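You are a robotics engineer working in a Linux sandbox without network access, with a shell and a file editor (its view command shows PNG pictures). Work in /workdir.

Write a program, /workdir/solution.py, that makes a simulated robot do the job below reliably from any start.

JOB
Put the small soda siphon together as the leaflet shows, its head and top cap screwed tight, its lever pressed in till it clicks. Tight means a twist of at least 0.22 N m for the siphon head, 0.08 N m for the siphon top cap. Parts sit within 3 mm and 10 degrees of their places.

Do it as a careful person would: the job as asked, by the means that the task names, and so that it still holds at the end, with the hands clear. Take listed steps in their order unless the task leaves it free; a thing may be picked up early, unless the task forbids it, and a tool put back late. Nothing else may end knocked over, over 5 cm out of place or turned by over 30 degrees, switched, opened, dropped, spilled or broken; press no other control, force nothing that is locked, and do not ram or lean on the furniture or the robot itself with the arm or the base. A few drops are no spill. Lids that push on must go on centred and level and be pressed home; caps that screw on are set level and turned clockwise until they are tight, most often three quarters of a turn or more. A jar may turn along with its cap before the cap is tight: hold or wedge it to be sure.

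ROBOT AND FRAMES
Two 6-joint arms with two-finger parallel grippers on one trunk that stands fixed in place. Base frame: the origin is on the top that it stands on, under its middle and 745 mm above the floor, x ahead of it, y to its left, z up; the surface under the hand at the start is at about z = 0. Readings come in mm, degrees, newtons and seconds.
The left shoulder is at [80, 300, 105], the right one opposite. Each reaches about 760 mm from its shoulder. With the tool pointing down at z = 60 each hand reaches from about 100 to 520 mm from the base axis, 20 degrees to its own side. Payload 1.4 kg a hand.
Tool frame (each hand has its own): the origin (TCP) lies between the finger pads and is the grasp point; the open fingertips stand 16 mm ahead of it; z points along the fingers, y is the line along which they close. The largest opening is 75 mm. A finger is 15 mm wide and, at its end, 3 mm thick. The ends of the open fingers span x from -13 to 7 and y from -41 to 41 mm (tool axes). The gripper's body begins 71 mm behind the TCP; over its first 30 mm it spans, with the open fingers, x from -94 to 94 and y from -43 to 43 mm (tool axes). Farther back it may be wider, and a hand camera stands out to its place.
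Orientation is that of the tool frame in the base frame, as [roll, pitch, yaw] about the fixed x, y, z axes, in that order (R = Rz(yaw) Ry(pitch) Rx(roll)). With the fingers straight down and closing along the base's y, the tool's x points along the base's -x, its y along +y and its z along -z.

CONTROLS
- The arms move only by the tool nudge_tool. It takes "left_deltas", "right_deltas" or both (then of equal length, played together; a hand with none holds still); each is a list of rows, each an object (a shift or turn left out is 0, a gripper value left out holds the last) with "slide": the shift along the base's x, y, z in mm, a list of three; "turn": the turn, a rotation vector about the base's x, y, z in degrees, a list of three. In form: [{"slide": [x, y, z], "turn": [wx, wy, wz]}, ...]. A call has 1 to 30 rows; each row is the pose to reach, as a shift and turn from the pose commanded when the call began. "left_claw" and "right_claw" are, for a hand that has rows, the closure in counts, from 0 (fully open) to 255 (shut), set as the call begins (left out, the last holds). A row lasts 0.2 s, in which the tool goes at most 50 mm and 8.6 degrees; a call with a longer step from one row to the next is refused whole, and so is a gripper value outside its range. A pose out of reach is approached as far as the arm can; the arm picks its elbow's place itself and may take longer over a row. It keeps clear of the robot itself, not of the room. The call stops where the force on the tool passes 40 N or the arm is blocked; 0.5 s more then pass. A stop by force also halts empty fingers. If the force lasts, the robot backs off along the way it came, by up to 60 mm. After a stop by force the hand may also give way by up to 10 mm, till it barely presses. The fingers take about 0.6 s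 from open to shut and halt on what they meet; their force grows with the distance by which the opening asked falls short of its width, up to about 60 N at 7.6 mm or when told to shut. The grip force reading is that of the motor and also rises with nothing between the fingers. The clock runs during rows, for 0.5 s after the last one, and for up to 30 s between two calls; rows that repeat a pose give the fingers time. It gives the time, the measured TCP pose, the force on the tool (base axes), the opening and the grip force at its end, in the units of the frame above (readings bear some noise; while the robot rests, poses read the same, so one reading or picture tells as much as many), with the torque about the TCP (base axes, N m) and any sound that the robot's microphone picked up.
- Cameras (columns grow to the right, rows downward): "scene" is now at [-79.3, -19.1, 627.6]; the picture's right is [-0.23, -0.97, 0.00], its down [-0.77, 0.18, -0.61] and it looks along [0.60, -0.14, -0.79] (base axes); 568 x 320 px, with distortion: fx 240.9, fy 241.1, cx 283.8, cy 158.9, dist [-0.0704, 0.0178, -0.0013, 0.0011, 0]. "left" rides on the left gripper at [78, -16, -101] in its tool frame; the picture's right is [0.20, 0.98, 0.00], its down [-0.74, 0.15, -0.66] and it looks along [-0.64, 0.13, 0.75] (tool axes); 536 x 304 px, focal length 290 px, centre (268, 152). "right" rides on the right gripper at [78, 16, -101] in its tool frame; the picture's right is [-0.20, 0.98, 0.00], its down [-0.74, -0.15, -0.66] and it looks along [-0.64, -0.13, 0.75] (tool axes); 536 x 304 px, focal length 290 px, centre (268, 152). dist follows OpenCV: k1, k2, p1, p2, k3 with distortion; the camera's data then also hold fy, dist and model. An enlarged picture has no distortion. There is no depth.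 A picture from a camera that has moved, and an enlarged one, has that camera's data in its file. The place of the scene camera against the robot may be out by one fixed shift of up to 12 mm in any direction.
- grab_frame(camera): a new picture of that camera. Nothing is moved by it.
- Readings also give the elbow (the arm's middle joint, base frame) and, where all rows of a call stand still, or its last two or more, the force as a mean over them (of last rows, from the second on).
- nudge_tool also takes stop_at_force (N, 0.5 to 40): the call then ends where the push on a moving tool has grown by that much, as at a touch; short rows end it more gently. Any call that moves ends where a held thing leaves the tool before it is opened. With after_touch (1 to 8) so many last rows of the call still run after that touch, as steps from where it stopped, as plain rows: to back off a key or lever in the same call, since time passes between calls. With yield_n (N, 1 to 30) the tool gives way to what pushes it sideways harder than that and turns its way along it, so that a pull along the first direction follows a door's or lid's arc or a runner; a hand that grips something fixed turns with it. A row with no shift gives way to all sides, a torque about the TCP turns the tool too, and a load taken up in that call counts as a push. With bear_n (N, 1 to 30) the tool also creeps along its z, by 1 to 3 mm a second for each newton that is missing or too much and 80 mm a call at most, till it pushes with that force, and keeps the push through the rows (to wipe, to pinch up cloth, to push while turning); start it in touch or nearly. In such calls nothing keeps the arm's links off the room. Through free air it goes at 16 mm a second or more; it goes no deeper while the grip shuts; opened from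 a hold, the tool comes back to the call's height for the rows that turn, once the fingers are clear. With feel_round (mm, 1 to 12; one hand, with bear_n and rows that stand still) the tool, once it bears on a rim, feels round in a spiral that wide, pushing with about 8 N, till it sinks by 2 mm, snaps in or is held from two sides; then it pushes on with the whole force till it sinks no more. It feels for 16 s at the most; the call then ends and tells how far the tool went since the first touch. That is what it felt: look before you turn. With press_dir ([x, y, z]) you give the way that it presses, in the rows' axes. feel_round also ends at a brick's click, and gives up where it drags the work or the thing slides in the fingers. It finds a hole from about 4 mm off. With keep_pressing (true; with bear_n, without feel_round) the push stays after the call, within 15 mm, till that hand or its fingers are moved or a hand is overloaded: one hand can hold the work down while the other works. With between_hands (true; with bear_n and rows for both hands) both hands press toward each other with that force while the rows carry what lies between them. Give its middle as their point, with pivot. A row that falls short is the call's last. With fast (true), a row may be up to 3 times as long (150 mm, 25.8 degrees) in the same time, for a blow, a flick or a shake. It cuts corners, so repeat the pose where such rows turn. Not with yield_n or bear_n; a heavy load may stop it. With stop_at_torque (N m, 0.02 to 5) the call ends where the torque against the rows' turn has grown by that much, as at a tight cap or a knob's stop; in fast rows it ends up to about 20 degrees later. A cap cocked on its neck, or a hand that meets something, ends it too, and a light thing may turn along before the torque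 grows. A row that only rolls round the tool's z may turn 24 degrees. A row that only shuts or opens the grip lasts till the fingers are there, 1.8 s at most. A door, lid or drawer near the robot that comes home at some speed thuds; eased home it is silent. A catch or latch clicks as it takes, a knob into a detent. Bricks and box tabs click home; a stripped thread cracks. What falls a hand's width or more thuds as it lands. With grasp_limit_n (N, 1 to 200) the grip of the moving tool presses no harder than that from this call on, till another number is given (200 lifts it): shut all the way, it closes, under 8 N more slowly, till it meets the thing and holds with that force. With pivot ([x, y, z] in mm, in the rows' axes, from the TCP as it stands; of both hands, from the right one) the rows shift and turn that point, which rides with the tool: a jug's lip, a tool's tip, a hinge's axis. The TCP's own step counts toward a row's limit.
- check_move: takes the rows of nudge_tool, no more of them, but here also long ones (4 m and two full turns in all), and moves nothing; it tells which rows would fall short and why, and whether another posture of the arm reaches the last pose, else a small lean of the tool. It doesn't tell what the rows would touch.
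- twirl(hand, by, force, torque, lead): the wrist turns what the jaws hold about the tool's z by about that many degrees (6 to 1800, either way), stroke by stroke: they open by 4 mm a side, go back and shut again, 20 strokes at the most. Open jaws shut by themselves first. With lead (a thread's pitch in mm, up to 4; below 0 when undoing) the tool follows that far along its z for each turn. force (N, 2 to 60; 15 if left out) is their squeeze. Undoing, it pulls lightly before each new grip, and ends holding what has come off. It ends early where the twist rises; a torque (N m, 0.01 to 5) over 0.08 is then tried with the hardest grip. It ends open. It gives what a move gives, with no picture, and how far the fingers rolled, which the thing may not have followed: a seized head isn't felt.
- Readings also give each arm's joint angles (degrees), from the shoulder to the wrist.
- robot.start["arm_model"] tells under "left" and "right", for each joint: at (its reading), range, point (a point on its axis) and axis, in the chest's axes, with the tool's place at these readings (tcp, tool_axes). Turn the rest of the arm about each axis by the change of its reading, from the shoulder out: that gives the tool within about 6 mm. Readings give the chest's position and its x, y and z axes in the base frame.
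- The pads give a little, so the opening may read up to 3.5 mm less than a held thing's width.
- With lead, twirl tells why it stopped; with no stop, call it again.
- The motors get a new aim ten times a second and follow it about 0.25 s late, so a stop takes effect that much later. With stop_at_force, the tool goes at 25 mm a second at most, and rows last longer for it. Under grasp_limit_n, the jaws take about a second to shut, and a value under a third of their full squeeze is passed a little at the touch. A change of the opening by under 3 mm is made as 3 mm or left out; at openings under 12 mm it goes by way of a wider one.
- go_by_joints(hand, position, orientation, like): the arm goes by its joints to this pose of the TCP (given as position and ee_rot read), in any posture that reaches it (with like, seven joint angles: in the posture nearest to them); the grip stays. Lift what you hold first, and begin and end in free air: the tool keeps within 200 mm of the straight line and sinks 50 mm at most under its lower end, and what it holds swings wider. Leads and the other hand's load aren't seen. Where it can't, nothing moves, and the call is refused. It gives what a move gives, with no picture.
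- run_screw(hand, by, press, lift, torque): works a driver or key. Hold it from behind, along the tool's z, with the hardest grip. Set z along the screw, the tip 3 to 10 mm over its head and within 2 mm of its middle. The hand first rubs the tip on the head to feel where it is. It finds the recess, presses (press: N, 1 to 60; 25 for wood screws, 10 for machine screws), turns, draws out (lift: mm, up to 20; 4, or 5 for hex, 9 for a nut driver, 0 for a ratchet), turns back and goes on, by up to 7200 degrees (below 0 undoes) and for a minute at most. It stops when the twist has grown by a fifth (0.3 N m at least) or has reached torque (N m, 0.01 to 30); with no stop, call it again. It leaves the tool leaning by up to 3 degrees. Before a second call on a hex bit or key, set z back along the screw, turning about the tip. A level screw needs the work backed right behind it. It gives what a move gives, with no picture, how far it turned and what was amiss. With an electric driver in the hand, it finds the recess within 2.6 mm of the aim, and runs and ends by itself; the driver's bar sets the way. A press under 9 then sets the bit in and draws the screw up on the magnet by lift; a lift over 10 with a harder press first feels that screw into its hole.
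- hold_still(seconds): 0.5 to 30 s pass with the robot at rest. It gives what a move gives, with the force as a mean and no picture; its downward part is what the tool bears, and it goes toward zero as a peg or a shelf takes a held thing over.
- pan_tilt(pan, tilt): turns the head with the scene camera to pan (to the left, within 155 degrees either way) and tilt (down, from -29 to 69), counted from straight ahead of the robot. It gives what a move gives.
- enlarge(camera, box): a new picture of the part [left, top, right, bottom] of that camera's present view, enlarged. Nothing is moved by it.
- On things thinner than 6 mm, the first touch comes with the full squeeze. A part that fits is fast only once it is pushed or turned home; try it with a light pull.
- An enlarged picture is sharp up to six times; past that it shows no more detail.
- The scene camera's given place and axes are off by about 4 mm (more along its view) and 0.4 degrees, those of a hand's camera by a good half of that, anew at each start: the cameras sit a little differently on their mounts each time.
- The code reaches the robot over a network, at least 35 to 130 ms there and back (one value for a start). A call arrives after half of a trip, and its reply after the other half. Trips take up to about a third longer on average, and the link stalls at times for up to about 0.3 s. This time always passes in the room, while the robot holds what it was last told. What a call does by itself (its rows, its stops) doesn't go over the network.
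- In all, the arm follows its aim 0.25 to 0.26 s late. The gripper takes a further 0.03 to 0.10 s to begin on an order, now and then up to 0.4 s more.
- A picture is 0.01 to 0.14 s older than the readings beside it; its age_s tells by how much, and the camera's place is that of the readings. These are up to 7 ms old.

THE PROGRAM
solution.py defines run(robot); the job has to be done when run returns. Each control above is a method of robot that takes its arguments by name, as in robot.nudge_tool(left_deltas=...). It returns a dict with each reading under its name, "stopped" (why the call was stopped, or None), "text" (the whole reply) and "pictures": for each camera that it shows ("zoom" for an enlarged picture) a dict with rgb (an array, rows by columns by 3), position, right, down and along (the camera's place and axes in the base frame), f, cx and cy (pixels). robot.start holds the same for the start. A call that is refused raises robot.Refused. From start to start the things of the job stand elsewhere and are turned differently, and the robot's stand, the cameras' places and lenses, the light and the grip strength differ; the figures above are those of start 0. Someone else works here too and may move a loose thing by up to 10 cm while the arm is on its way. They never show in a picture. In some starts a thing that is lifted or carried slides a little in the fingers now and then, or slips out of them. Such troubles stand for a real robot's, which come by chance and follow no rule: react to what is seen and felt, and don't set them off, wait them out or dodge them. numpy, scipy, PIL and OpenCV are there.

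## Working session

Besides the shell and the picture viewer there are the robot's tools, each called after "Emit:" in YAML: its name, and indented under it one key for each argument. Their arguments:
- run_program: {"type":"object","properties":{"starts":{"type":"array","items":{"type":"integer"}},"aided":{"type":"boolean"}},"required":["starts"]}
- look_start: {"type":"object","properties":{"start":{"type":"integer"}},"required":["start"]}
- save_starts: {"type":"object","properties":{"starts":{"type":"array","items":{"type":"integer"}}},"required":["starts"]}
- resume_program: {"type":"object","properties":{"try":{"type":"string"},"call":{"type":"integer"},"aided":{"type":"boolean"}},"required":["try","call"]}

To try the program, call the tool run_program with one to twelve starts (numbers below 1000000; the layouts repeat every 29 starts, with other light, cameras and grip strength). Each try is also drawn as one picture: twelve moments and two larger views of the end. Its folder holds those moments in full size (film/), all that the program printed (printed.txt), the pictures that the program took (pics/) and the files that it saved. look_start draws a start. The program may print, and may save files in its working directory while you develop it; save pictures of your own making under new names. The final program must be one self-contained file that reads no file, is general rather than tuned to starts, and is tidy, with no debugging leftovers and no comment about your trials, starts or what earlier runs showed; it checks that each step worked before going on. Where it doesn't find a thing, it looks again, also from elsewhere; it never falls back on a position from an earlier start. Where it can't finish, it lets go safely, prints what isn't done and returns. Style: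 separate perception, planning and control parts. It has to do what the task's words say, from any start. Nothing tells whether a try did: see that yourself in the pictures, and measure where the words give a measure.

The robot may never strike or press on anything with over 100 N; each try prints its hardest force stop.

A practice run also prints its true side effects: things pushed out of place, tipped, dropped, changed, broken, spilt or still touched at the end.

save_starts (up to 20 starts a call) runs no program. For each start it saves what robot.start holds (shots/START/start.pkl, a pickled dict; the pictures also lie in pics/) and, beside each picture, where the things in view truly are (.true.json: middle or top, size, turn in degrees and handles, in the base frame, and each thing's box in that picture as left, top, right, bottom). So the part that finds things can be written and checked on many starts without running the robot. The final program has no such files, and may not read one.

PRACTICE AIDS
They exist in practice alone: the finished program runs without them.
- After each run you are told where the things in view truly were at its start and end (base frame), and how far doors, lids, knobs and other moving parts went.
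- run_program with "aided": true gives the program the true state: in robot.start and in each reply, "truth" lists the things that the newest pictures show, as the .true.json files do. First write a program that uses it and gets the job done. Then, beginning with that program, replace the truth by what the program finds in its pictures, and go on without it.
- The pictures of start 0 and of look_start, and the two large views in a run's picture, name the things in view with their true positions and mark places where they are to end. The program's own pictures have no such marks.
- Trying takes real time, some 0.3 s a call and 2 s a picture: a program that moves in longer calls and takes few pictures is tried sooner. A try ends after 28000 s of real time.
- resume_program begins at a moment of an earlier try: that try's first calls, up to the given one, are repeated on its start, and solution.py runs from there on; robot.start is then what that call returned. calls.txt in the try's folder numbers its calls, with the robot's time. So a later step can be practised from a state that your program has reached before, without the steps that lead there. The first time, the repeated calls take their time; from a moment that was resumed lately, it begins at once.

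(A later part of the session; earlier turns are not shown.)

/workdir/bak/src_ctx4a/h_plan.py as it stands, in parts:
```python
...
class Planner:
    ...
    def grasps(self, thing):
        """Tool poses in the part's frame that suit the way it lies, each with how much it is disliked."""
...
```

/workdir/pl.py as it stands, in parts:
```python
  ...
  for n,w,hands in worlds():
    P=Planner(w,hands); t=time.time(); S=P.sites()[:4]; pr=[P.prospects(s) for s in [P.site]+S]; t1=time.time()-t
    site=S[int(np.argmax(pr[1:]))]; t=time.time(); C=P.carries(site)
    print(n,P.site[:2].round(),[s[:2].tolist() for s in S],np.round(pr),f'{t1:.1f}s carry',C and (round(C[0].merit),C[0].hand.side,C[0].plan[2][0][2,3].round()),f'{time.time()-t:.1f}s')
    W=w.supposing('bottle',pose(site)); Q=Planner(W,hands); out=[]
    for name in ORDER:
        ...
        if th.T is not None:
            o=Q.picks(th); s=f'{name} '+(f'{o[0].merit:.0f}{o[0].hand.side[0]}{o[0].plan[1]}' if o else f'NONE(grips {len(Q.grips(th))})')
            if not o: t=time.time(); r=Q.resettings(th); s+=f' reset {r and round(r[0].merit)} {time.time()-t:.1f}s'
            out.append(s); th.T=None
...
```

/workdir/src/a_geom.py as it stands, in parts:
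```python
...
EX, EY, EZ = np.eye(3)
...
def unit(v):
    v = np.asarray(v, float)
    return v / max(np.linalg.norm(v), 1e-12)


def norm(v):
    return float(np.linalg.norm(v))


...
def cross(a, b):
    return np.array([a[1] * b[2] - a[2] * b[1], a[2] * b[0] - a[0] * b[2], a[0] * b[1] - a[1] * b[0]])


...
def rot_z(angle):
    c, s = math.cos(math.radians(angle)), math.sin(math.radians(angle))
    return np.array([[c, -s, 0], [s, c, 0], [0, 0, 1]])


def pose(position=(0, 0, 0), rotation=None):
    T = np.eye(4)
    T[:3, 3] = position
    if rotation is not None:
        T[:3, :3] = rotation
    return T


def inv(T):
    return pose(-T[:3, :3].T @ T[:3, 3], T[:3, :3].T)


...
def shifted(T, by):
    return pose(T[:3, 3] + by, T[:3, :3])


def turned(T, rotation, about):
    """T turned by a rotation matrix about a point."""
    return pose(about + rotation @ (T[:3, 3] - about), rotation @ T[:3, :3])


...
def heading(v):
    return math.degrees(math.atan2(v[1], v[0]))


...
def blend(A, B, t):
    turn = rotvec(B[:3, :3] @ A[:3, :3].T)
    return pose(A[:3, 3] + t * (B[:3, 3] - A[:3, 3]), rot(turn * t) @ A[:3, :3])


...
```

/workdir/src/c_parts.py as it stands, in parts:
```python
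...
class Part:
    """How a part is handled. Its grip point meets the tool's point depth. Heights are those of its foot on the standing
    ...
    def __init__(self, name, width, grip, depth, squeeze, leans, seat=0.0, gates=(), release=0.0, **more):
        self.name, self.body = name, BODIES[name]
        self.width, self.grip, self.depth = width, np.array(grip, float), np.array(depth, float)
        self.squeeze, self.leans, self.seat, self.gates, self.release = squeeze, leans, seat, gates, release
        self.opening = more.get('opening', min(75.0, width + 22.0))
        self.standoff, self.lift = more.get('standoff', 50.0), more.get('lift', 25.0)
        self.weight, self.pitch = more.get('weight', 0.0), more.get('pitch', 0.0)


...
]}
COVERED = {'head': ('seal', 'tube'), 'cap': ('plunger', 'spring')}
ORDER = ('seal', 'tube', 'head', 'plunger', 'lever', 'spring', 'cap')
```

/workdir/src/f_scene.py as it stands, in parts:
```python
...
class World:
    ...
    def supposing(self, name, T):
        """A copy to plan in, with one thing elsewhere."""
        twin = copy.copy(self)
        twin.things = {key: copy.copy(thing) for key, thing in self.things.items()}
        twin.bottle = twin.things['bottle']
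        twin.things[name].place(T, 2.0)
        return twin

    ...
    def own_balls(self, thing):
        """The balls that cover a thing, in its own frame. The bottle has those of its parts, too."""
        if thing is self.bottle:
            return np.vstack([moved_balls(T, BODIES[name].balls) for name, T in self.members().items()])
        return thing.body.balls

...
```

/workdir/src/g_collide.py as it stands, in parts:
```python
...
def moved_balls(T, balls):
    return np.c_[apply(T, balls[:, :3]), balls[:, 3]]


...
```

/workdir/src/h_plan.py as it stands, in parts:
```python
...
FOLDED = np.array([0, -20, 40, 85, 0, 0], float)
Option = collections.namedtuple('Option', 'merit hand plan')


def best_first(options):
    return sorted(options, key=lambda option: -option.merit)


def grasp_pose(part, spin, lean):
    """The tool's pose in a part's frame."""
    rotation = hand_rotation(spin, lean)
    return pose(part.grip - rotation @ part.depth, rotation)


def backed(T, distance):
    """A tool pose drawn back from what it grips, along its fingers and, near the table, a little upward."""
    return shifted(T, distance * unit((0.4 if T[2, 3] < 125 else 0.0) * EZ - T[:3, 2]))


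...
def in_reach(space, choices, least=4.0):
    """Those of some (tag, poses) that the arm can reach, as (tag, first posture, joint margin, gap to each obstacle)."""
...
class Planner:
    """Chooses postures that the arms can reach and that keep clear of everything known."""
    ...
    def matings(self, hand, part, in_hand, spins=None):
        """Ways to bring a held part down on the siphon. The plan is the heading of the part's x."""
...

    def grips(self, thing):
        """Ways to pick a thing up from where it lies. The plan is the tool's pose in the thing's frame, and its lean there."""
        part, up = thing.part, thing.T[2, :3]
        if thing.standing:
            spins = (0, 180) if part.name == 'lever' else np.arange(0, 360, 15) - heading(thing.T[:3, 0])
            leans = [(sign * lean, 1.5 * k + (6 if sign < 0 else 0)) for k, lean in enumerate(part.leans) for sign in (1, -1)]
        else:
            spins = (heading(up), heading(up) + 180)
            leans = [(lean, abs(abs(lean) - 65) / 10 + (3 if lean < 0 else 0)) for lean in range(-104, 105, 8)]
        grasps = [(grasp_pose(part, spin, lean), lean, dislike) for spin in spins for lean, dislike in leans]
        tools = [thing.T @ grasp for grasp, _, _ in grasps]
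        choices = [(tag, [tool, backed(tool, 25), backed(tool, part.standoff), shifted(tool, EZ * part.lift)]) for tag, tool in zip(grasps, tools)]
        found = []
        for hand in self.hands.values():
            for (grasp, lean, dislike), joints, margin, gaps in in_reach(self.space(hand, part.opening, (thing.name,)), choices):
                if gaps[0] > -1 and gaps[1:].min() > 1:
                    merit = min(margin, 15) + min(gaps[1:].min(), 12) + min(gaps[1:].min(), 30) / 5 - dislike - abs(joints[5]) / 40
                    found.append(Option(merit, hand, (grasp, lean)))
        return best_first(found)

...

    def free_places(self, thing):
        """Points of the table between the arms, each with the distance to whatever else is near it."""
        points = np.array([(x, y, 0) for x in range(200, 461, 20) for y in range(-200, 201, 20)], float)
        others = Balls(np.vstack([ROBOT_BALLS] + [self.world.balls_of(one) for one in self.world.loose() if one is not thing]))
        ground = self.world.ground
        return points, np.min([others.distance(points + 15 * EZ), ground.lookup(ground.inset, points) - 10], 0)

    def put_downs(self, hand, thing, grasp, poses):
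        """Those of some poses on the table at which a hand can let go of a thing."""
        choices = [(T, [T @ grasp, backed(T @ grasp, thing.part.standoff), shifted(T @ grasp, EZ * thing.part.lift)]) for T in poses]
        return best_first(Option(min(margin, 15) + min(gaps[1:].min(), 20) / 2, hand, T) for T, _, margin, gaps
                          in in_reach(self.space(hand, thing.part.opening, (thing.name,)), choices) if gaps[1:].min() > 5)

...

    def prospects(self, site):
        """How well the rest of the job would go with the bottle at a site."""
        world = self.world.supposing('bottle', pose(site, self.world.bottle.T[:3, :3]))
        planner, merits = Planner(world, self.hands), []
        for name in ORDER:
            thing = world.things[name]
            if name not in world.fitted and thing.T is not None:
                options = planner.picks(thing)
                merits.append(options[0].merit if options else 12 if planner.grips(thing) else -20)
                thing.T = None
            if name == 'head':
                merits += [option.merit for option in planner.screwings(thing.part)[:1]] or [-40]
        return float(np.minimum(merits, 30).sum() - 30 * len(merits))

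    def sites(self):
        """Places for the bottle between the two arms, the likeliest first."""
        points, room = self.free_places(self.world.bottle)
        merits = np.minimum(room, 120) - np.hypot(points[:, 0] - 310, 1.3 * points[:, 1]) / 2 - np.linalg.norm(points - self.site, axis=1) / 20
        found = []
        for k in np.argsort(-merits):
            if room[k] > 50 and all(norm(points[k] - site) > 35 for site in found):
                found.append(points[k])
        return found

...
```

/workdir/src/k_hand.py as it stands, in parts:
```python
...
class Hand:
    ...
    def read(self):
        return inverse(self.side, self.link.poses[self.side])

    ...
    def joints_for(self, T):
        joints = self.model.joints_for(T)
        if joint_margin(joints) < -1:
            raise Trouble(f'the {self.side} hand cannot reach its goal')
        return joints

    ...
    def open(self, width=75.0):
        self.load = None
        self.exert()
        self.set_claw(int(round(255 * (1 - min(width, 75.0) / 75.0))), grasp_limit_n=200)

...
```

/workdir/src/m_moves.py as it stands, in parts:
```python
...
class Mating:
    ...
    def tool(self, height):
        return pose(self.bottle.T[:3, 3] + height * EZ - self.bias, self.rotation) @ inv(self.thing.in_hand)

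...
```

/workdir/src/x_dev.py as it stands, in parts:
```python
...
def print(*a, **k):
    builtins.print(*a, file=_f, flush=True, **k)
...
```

View /workdir/tmp/a.png

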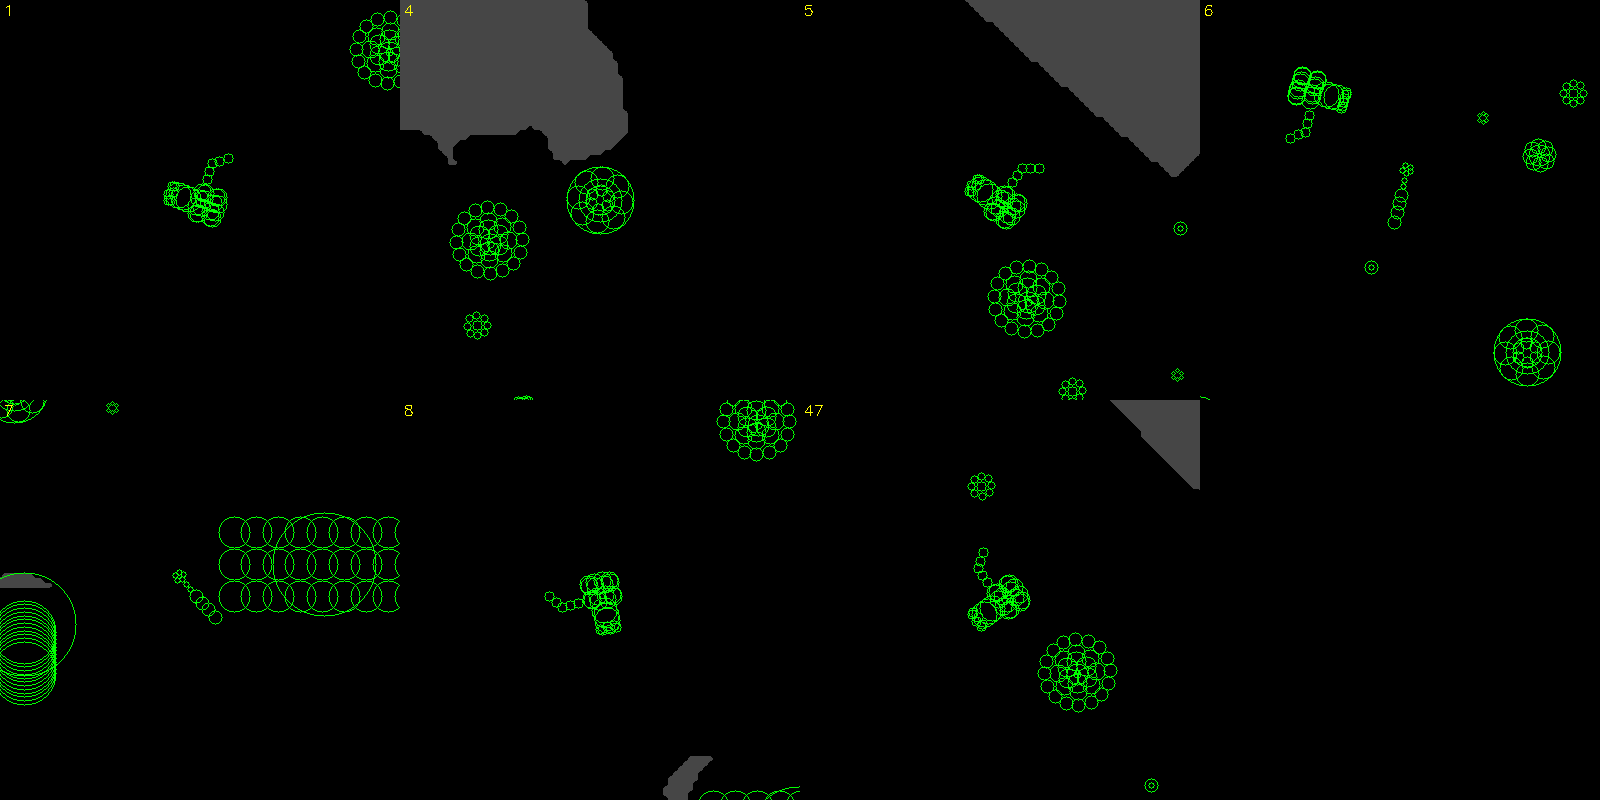

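```bash
cd /workdir; python3 - <<'E'
def sub(f,a,b):
    s=open(f).read(); assert s.count(a)==1,(f,a,s.count(a)); open(f,'w').write(s.replace(a,b))
def cut(f,a,b,new):
    s=open(f).read(); i=s.index(a); j=s.index(b,i); open(f,'w').write(s[:i]+new+s[j:])
f='src/h_plan.py'
sub(f,"Option = collections.namedtuple('Option', 'merit hand plan')\n","""Option = collections.namedtuple('Option', 'merit hand plan')
Grasp = collections.namedtuple('Grasp', 'part tool lean dislike sequel', defaults=[None])
""")
sub(f,'''def backed(T, distance):''','''def grasps(thing, fitting):
    """Grasps, with the tool's pose in the thing's frame, that suit the way it lies: for fitting it, or just for shifting it."""
    part, up = thing.part, thing.T[2, :3]
    if thing.standing or up[2] < -0.98:
        spins = [(0, 0), (180, 0)] if part.name == 'lever' else [(spin - heading(thing.T[:3, 0]), 0) for spin in range(0, 360, 15)]
    else:
        spins = [(heading(up) + side + roll, abs(roll) / 3) for side in (0, 180) for roll in (0, 10, -10, 20, -20)]
    if thing.standing and fitting:
        leans = [(part, sign * lean, 1.5 * k + (6 if sign < 0 else 0)) for k, lean in enumerate(part.leans) for sign in (1, -1)]
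    elif fitting:
        leans = [(part, sign * lean, abs(lean - 65) / 10 + (3 if sign < 0 else 0))
                 for lean in range(part.leans[0], 110, 8) for sign in (1, -1)]
    else:
        leans = [(way, lean, 0) for way in [part] + SPARE_GRIPS.get(part.name, [])
                 for lean in range(-176, 180, 8) if abs(lean) <= way.steepest]
    found = [Grasp(way, grasp_pose(way, spin, lean), lean, dislike + more) for spin, more in spins for way, lean, dislike in leans]
    return [grasp for grasp in found if up @ grasp.tool[:3, 2] < -0.2]


def backed(T, distance):''')
cut(f,"    def grips(self, thing):","    def free_places(",'''    def grips(self, thing, fitting=True):
        """Ways to pick a thing up from where it lies. The plan is a grasp."""
        found, candidates = [], grasps(thing, fitting)
        for hand, part in itertools.product(self.hands.values(), {grasp.part: None for grasp in candidates}):
            tools = [(grasp, thing.T @ grasp.tool) for grasp in candidates if grasp.part is part]
            choices = [(grasp, [T, backed(T, 25), backed(T, part.standoff), shifted(T, EZ * part.lift)]) for grasp, T in tools]
            for grasp, joints, margin, gaps in in_reach(self.space(hand, part.opening, (thing.name,)), choices):
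                room = gaps[1:].min()
                if gaps[0] > -1 and room > 1:
                    merit = min(margin, 15) + min(room, 12) + min(room, 30) / 5 + min(gaps[0], 1) - grasp.dislike - abs(joints[5]) / 40
                    found.append(Option(merit, hand, grasp))
        return best_first(found)

    def picks(self, thing, spins=None):
        """The grips with which a thing can also be fitted, at any of some headings."""
        found, onward = [], {}
        for merit, hand, grasp in self.grips(thing):
            key = hand.side, grasp.lean, spins and round(grasp.tool[0, 2], 2)
            if key not in onward:
                onward[key] = self.matings(hand, thing.part, inv(grasp.tool), spins)
            if onward[key]:
                found.append(Option(merit + onward[key][0].merit / 2, hand, grasp))
        return best_first(found)

''')
cut(f,"    def put_downs(self","    def prospects(",'''    def put_downs(self, hand, grasp, poses):
        """Those of some poses on the table at which a hand can let go of what it has grasped."""
        part = grasp.part
        choices = [(T, [T @ grasp.tool, backed(T @ grasp.tool, part.standoff), shifted(T @ grasp.tool, EZ * part.lift)]) for T in poses]
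        return best_first(Option(min(margin, 15) + min(gaps[1:].min(), 20) / 2, hand, T) for T, _, margin, gaps
                          in in_reach(self.space(hand, part.opening, (part.name,)), choices) if gaps[1:].min() > 5)

    def resettings(self, thing):
        """Grips with which a thing can be set down elsewhere, to be picked better. The grasp's sequel is its new pose."""
        points, room = self.free_places(thing)
        order = np.argsort(np.linalg.norm(points - (300, 0, 0), axis=1) / 5 - np.minimum(room, 130))
        places = [points[order[0]]] + [points[k] for k in order[:100] if norm(points[k] - points[order[0]]) > 120][:1]
        grips = self.grips(thing, fitting=False)
        grips = [grip for hand in self.hands.values() for grip in [one for one in grips if one.hand is hand][:4]]
        found = []
        for place, turn in itertools.product(places, range(0, 360, 30)):
            T = shifted(turned(thing.T, rot_z(turn), thing.centre), (place - thing.centre) * (1, 1, 0))
            ways = [(grip, way) for grip in grips for way in self.put_downs(grip.hand, grip.plan, [T])]
            world = self.world.supposing(thing.name, T)
            for after in Planner(world, self.hands).picks(world.things[thing.name])[:1] if ways else []:
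                found += [Option(grip.merit + way.merit / 2 + after.merit, grip.hand, grip.plan._replace(sequel=T)) for grip, way in ways]
        return best_first(found)

    def carries(self, site):
        """Grips with which the bottle can be carried low to a site. The grasp's sequel is the list of its poses on the way."""
        bottle, found = self.world.bottle, []
        beside, length = unit(cross(EZ, site - self.site)), norm(site - self.site)
        for merit, hand, grasp in self.grips(bottle)[:24]:
            space = self.space(hand, 66, ('bottle',))
            space.hand = np.vstack([space.hand, moved_balls(inv(grasp.tool), self.world.own_balls(bottle))])
            needed = np.minimum(space.gaps(hand.model.joints_for(bottle.T @ grasp.tool))[0] - 2, 8)
            ends = self.put_downs(hand, grasp, [pose(site, rot_z(turn) @ bottle.T[:3, :3]) for turn in sorted(range(-90, 91, 15), key=abs)])
            for height, bow, end in itertools.product((bottle.part.lift, 65), (0, 50, -50, 100, -100), ends[:3]):
                route = [shifted(blend(bottle.T, end.plan, t), 4 * t * (1 - t) * bow * beside + height * EZ)
                         for t in np.linspace(0, 1, 3 + int((length + abs(bow)) / 25))]
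                if any(np.all(gaps > needed) for *_, gaps in in_reach(space, [(None, [T @ grasp.tool for T in route])])):
                    found.append(Option(merit + end.merit / 2 - height / 8 - abs(bow) / 50, hand, grasp._replace(sequel=route)))
                    break
            if len(found) >= 6:
                break
        return best_first(found)

''')
sub(f,"12 if planner.grips(thing) else -20)","12 if planner.grips(thing, fitting=False) else -20)")
sub(f,'''    def sites(self):
        """Places for the bottle between the two arms, the likeliest first."""
''','''    def best_site(self):
        """The place for the bottle at which the job should go best. It may be the present one."""
        best = self.prospects(self.site) + 4, self.site
        for site in self.sites()[:10]:
            if best[0] > -3:
                break
            merit = self.prospects(site)
            if merit > best[0] and self.carries(site):
                best = merit, site
        return best[1]

    def sites(self):
        """Places for the bottle between the two arms, the likeliest first."""
''')
f='src/c_parts.py'
sub(f,"        self.weight, self.pitch = more.get('weight', 0.0), more.get('pitch', 0.0)\n","        self.weight, self.pitch, self.steepest = more.get('weight', 0.0), more.get('pitch', 0.0), more.get('steepest', 110)\n")
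sub(f,"COVERED = {","SPARE_GRIPS = {'head': [Part('head', 40, (0, 0, 9), (-1, 0, 8), 45, (), weight=0.7, opening=58, steepest=180)]}\nCOVERED = {")
s=open('pl.py').read()
i=s.index("    P=Planner(w,hands); t=time"); j=s.index("    W=w.supposing")
s=s[:i]+"""    P=Planner(w,hands); t=time.time(); site=P.best_site(); t1=time.time()-t; C=norm(site-P.site)>1 and P.carries(site)
    print(n,P.site[:2].round(),site[:2].round(),round(P.prospects(site)),f'{t1:.1f}s carry',C and (round(C[0].merit),C[0].hand.side,int(C[0].plan.sequel[0][2,3])),end='')
"""+s[j:]
s=s.replace("{o[0].plan[1]}' if o else f'NONE","{o[0].plan.lean}' if o else f'NONE").replace("len(Q.grips(th))","len(Q.grips(th,False))").replace("{r and round(r[0].merit)}","{r and (round(r[0].merit),r[0].plan.part.width,r[0].plan.lean)}")
open('pl.py','w').write(s)
E
python3 pl.py
```

```text
0 [325.  61.] [325.  61.] 0 0.7s carry False      seal 46l26 tube 46r60 head 39r96 [30l100] plunger 45r41 lever 42l36 spring 45r41 cap 46l38 [28l90]
1 [357.  46.] [357.  46.] -23 7.2s carry False      seal 45r32 tube 46l60 head NONE(grips 25) reset (86, 40, 144) 0.8s [30l100] plunger 45l36 lever 26l36 spring 46l36 cap 43l38 [28l90]
2 [212.  22.] [212.  22.] -4 0.6s carry False      seal 44l26 tube 46l60 head 34r-64 [26l80] plunger 46l36 lever 45r36 spring 46r36 cap 46r38 [26l75]
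3 [ 120. -130.] [260. -40.] -2 1.5s carry (44, 'left', 20)      seal 45r26 tube 46l60 head 43l80 [28r90] plunger 42l47 lever 45r36 spring 46r36 cap 45r38 [28r85]
4 [382.  95.] [320.   0.] -1 1.4s carry (43, 'right', 20)      seal 43l26 tube 46r60 head 43l88 [29r95] plunger 44r36 lever 46l36 spring 46r36 cap 46r38 [28l90]
5 [167.   4.] [260. -40.] -2 1.5s carry (44, 'left', 19)      seal 46r26 tube 46l60 head 37l104 [28r90] plunger 42l41 spring 46l36 cap 46l38 [28r85]
6 [ 152. -117.] [400.   0.] -18 7.9s carry (43, 'left', 19)      seal 45l32 tube 46l60 head 13r-72 [28l90] plunger 45r41 lever 44l41 spring 41r41 cap 45l44 [27l80]
7 [236.  10.] [320.   0.] -18 7.9s carry (44, 'left', 19)      seal 45l32 tube 46r60 head 44l80 [30l100] plunger 45r41 lever NONE(grips 4) reset (76, 13.2, -8) 0.3s spring 46l36 cap 46r38 [28l90]
8 [291. 107.] [360.  40.] -13 7.4s carry (44, 'right', 20)      seal 45l26 tube 46l60 head 17l-80 [30l100] plunger 45l41 lever 44l36 spring 44l36 cap 46l38 [28l90]
9 [ 392. -177.] [260.  40.] -2 1.7s carry (42, 'left', 19)      seal 46l26 tube 46l60 head 38l-56 [28l90] plunger 45r36 lever 45r36 spring 46r36 cap 46l38 [28l85]
39 [135. -71.] [300.   0.] -1 1.5s carry (43, 'left', 20)      seal 46r26 tube 46l60 head 40l104 [29l100] plunger 45l36 lever 46l36 spring 46r36 cap 46r38 [28l90]
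40 [437. 327.] [437. 327.] -5 0.7s carry False      seal 46l26 tube 46l60 head 36l104 [25l65] plunger 45l36 lever 41l36 spring 43l36 cap 44l38 [25l65]
41 [259. 373.] [320. -40.] 0 2.2s carry (37, 'left', 64)      seal 43l32 tube 46l60 head 40l-64 [30r100] plunger 45r36 lever 43l41 cap 46l38 [28r90]
42 [ 364. -237.] [340. -40.] 0 1.3s carry (44, 'left', 20)      seal 45l32 tube 46l60 head 40l104 [30r100] plunger 45r36 lever 46l36 spring 46r36 cap 46r38 [28r90]
43 [405. 279.] [380.   0.] -2 1.7s carry (44, 'right', 20)      seal 45l32 tube 46l60 head 36l-72 [28l90] plunger 45r41 lever 42r41 spring 43r41 cap 46l38 [27l80]
44 [468. -14.] [300.  20.] 0 1.4s carry (44, 'right', 20)      seal 46l26 tube 46l60 head 43r96 [30l100] plunger 46l36 lever 44r36 spring 46l36 cap 46r38 [28l90]
45 [322. 183.] [322. 183.] -2 0.7s carry False      seal 46l26 tube 46l60 head 37l88 [28l90] plunger 45l36 lever 41r47 spring 46l36 cap 42l38 [27l80]
46 [230. -59.] [230. -59.] -2 0.7s carry False      seal 46r26 tube 46l60 head 42l80 [28r90] plunger 45l41 lever 36l36 spring 46l36 cap 46l38 [27r80]
47 [461.  81.] [461.  81.] -8 7.0s carry False      seal 44l32 tube 45l60 head 23l-80 [28l90] plunger 44l41 lever 45l36 spring 45l41 cap 45l44 [27l80]
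48 [407.  27.] [280.  60.] -2 1.3s carry (44, 'right', 20)      seal 45l26 tube 46l60 head 32l-80 [28l90] plunger 44l36 lever 45l36 spring 45l36 cap 46r38 [28l85]
```

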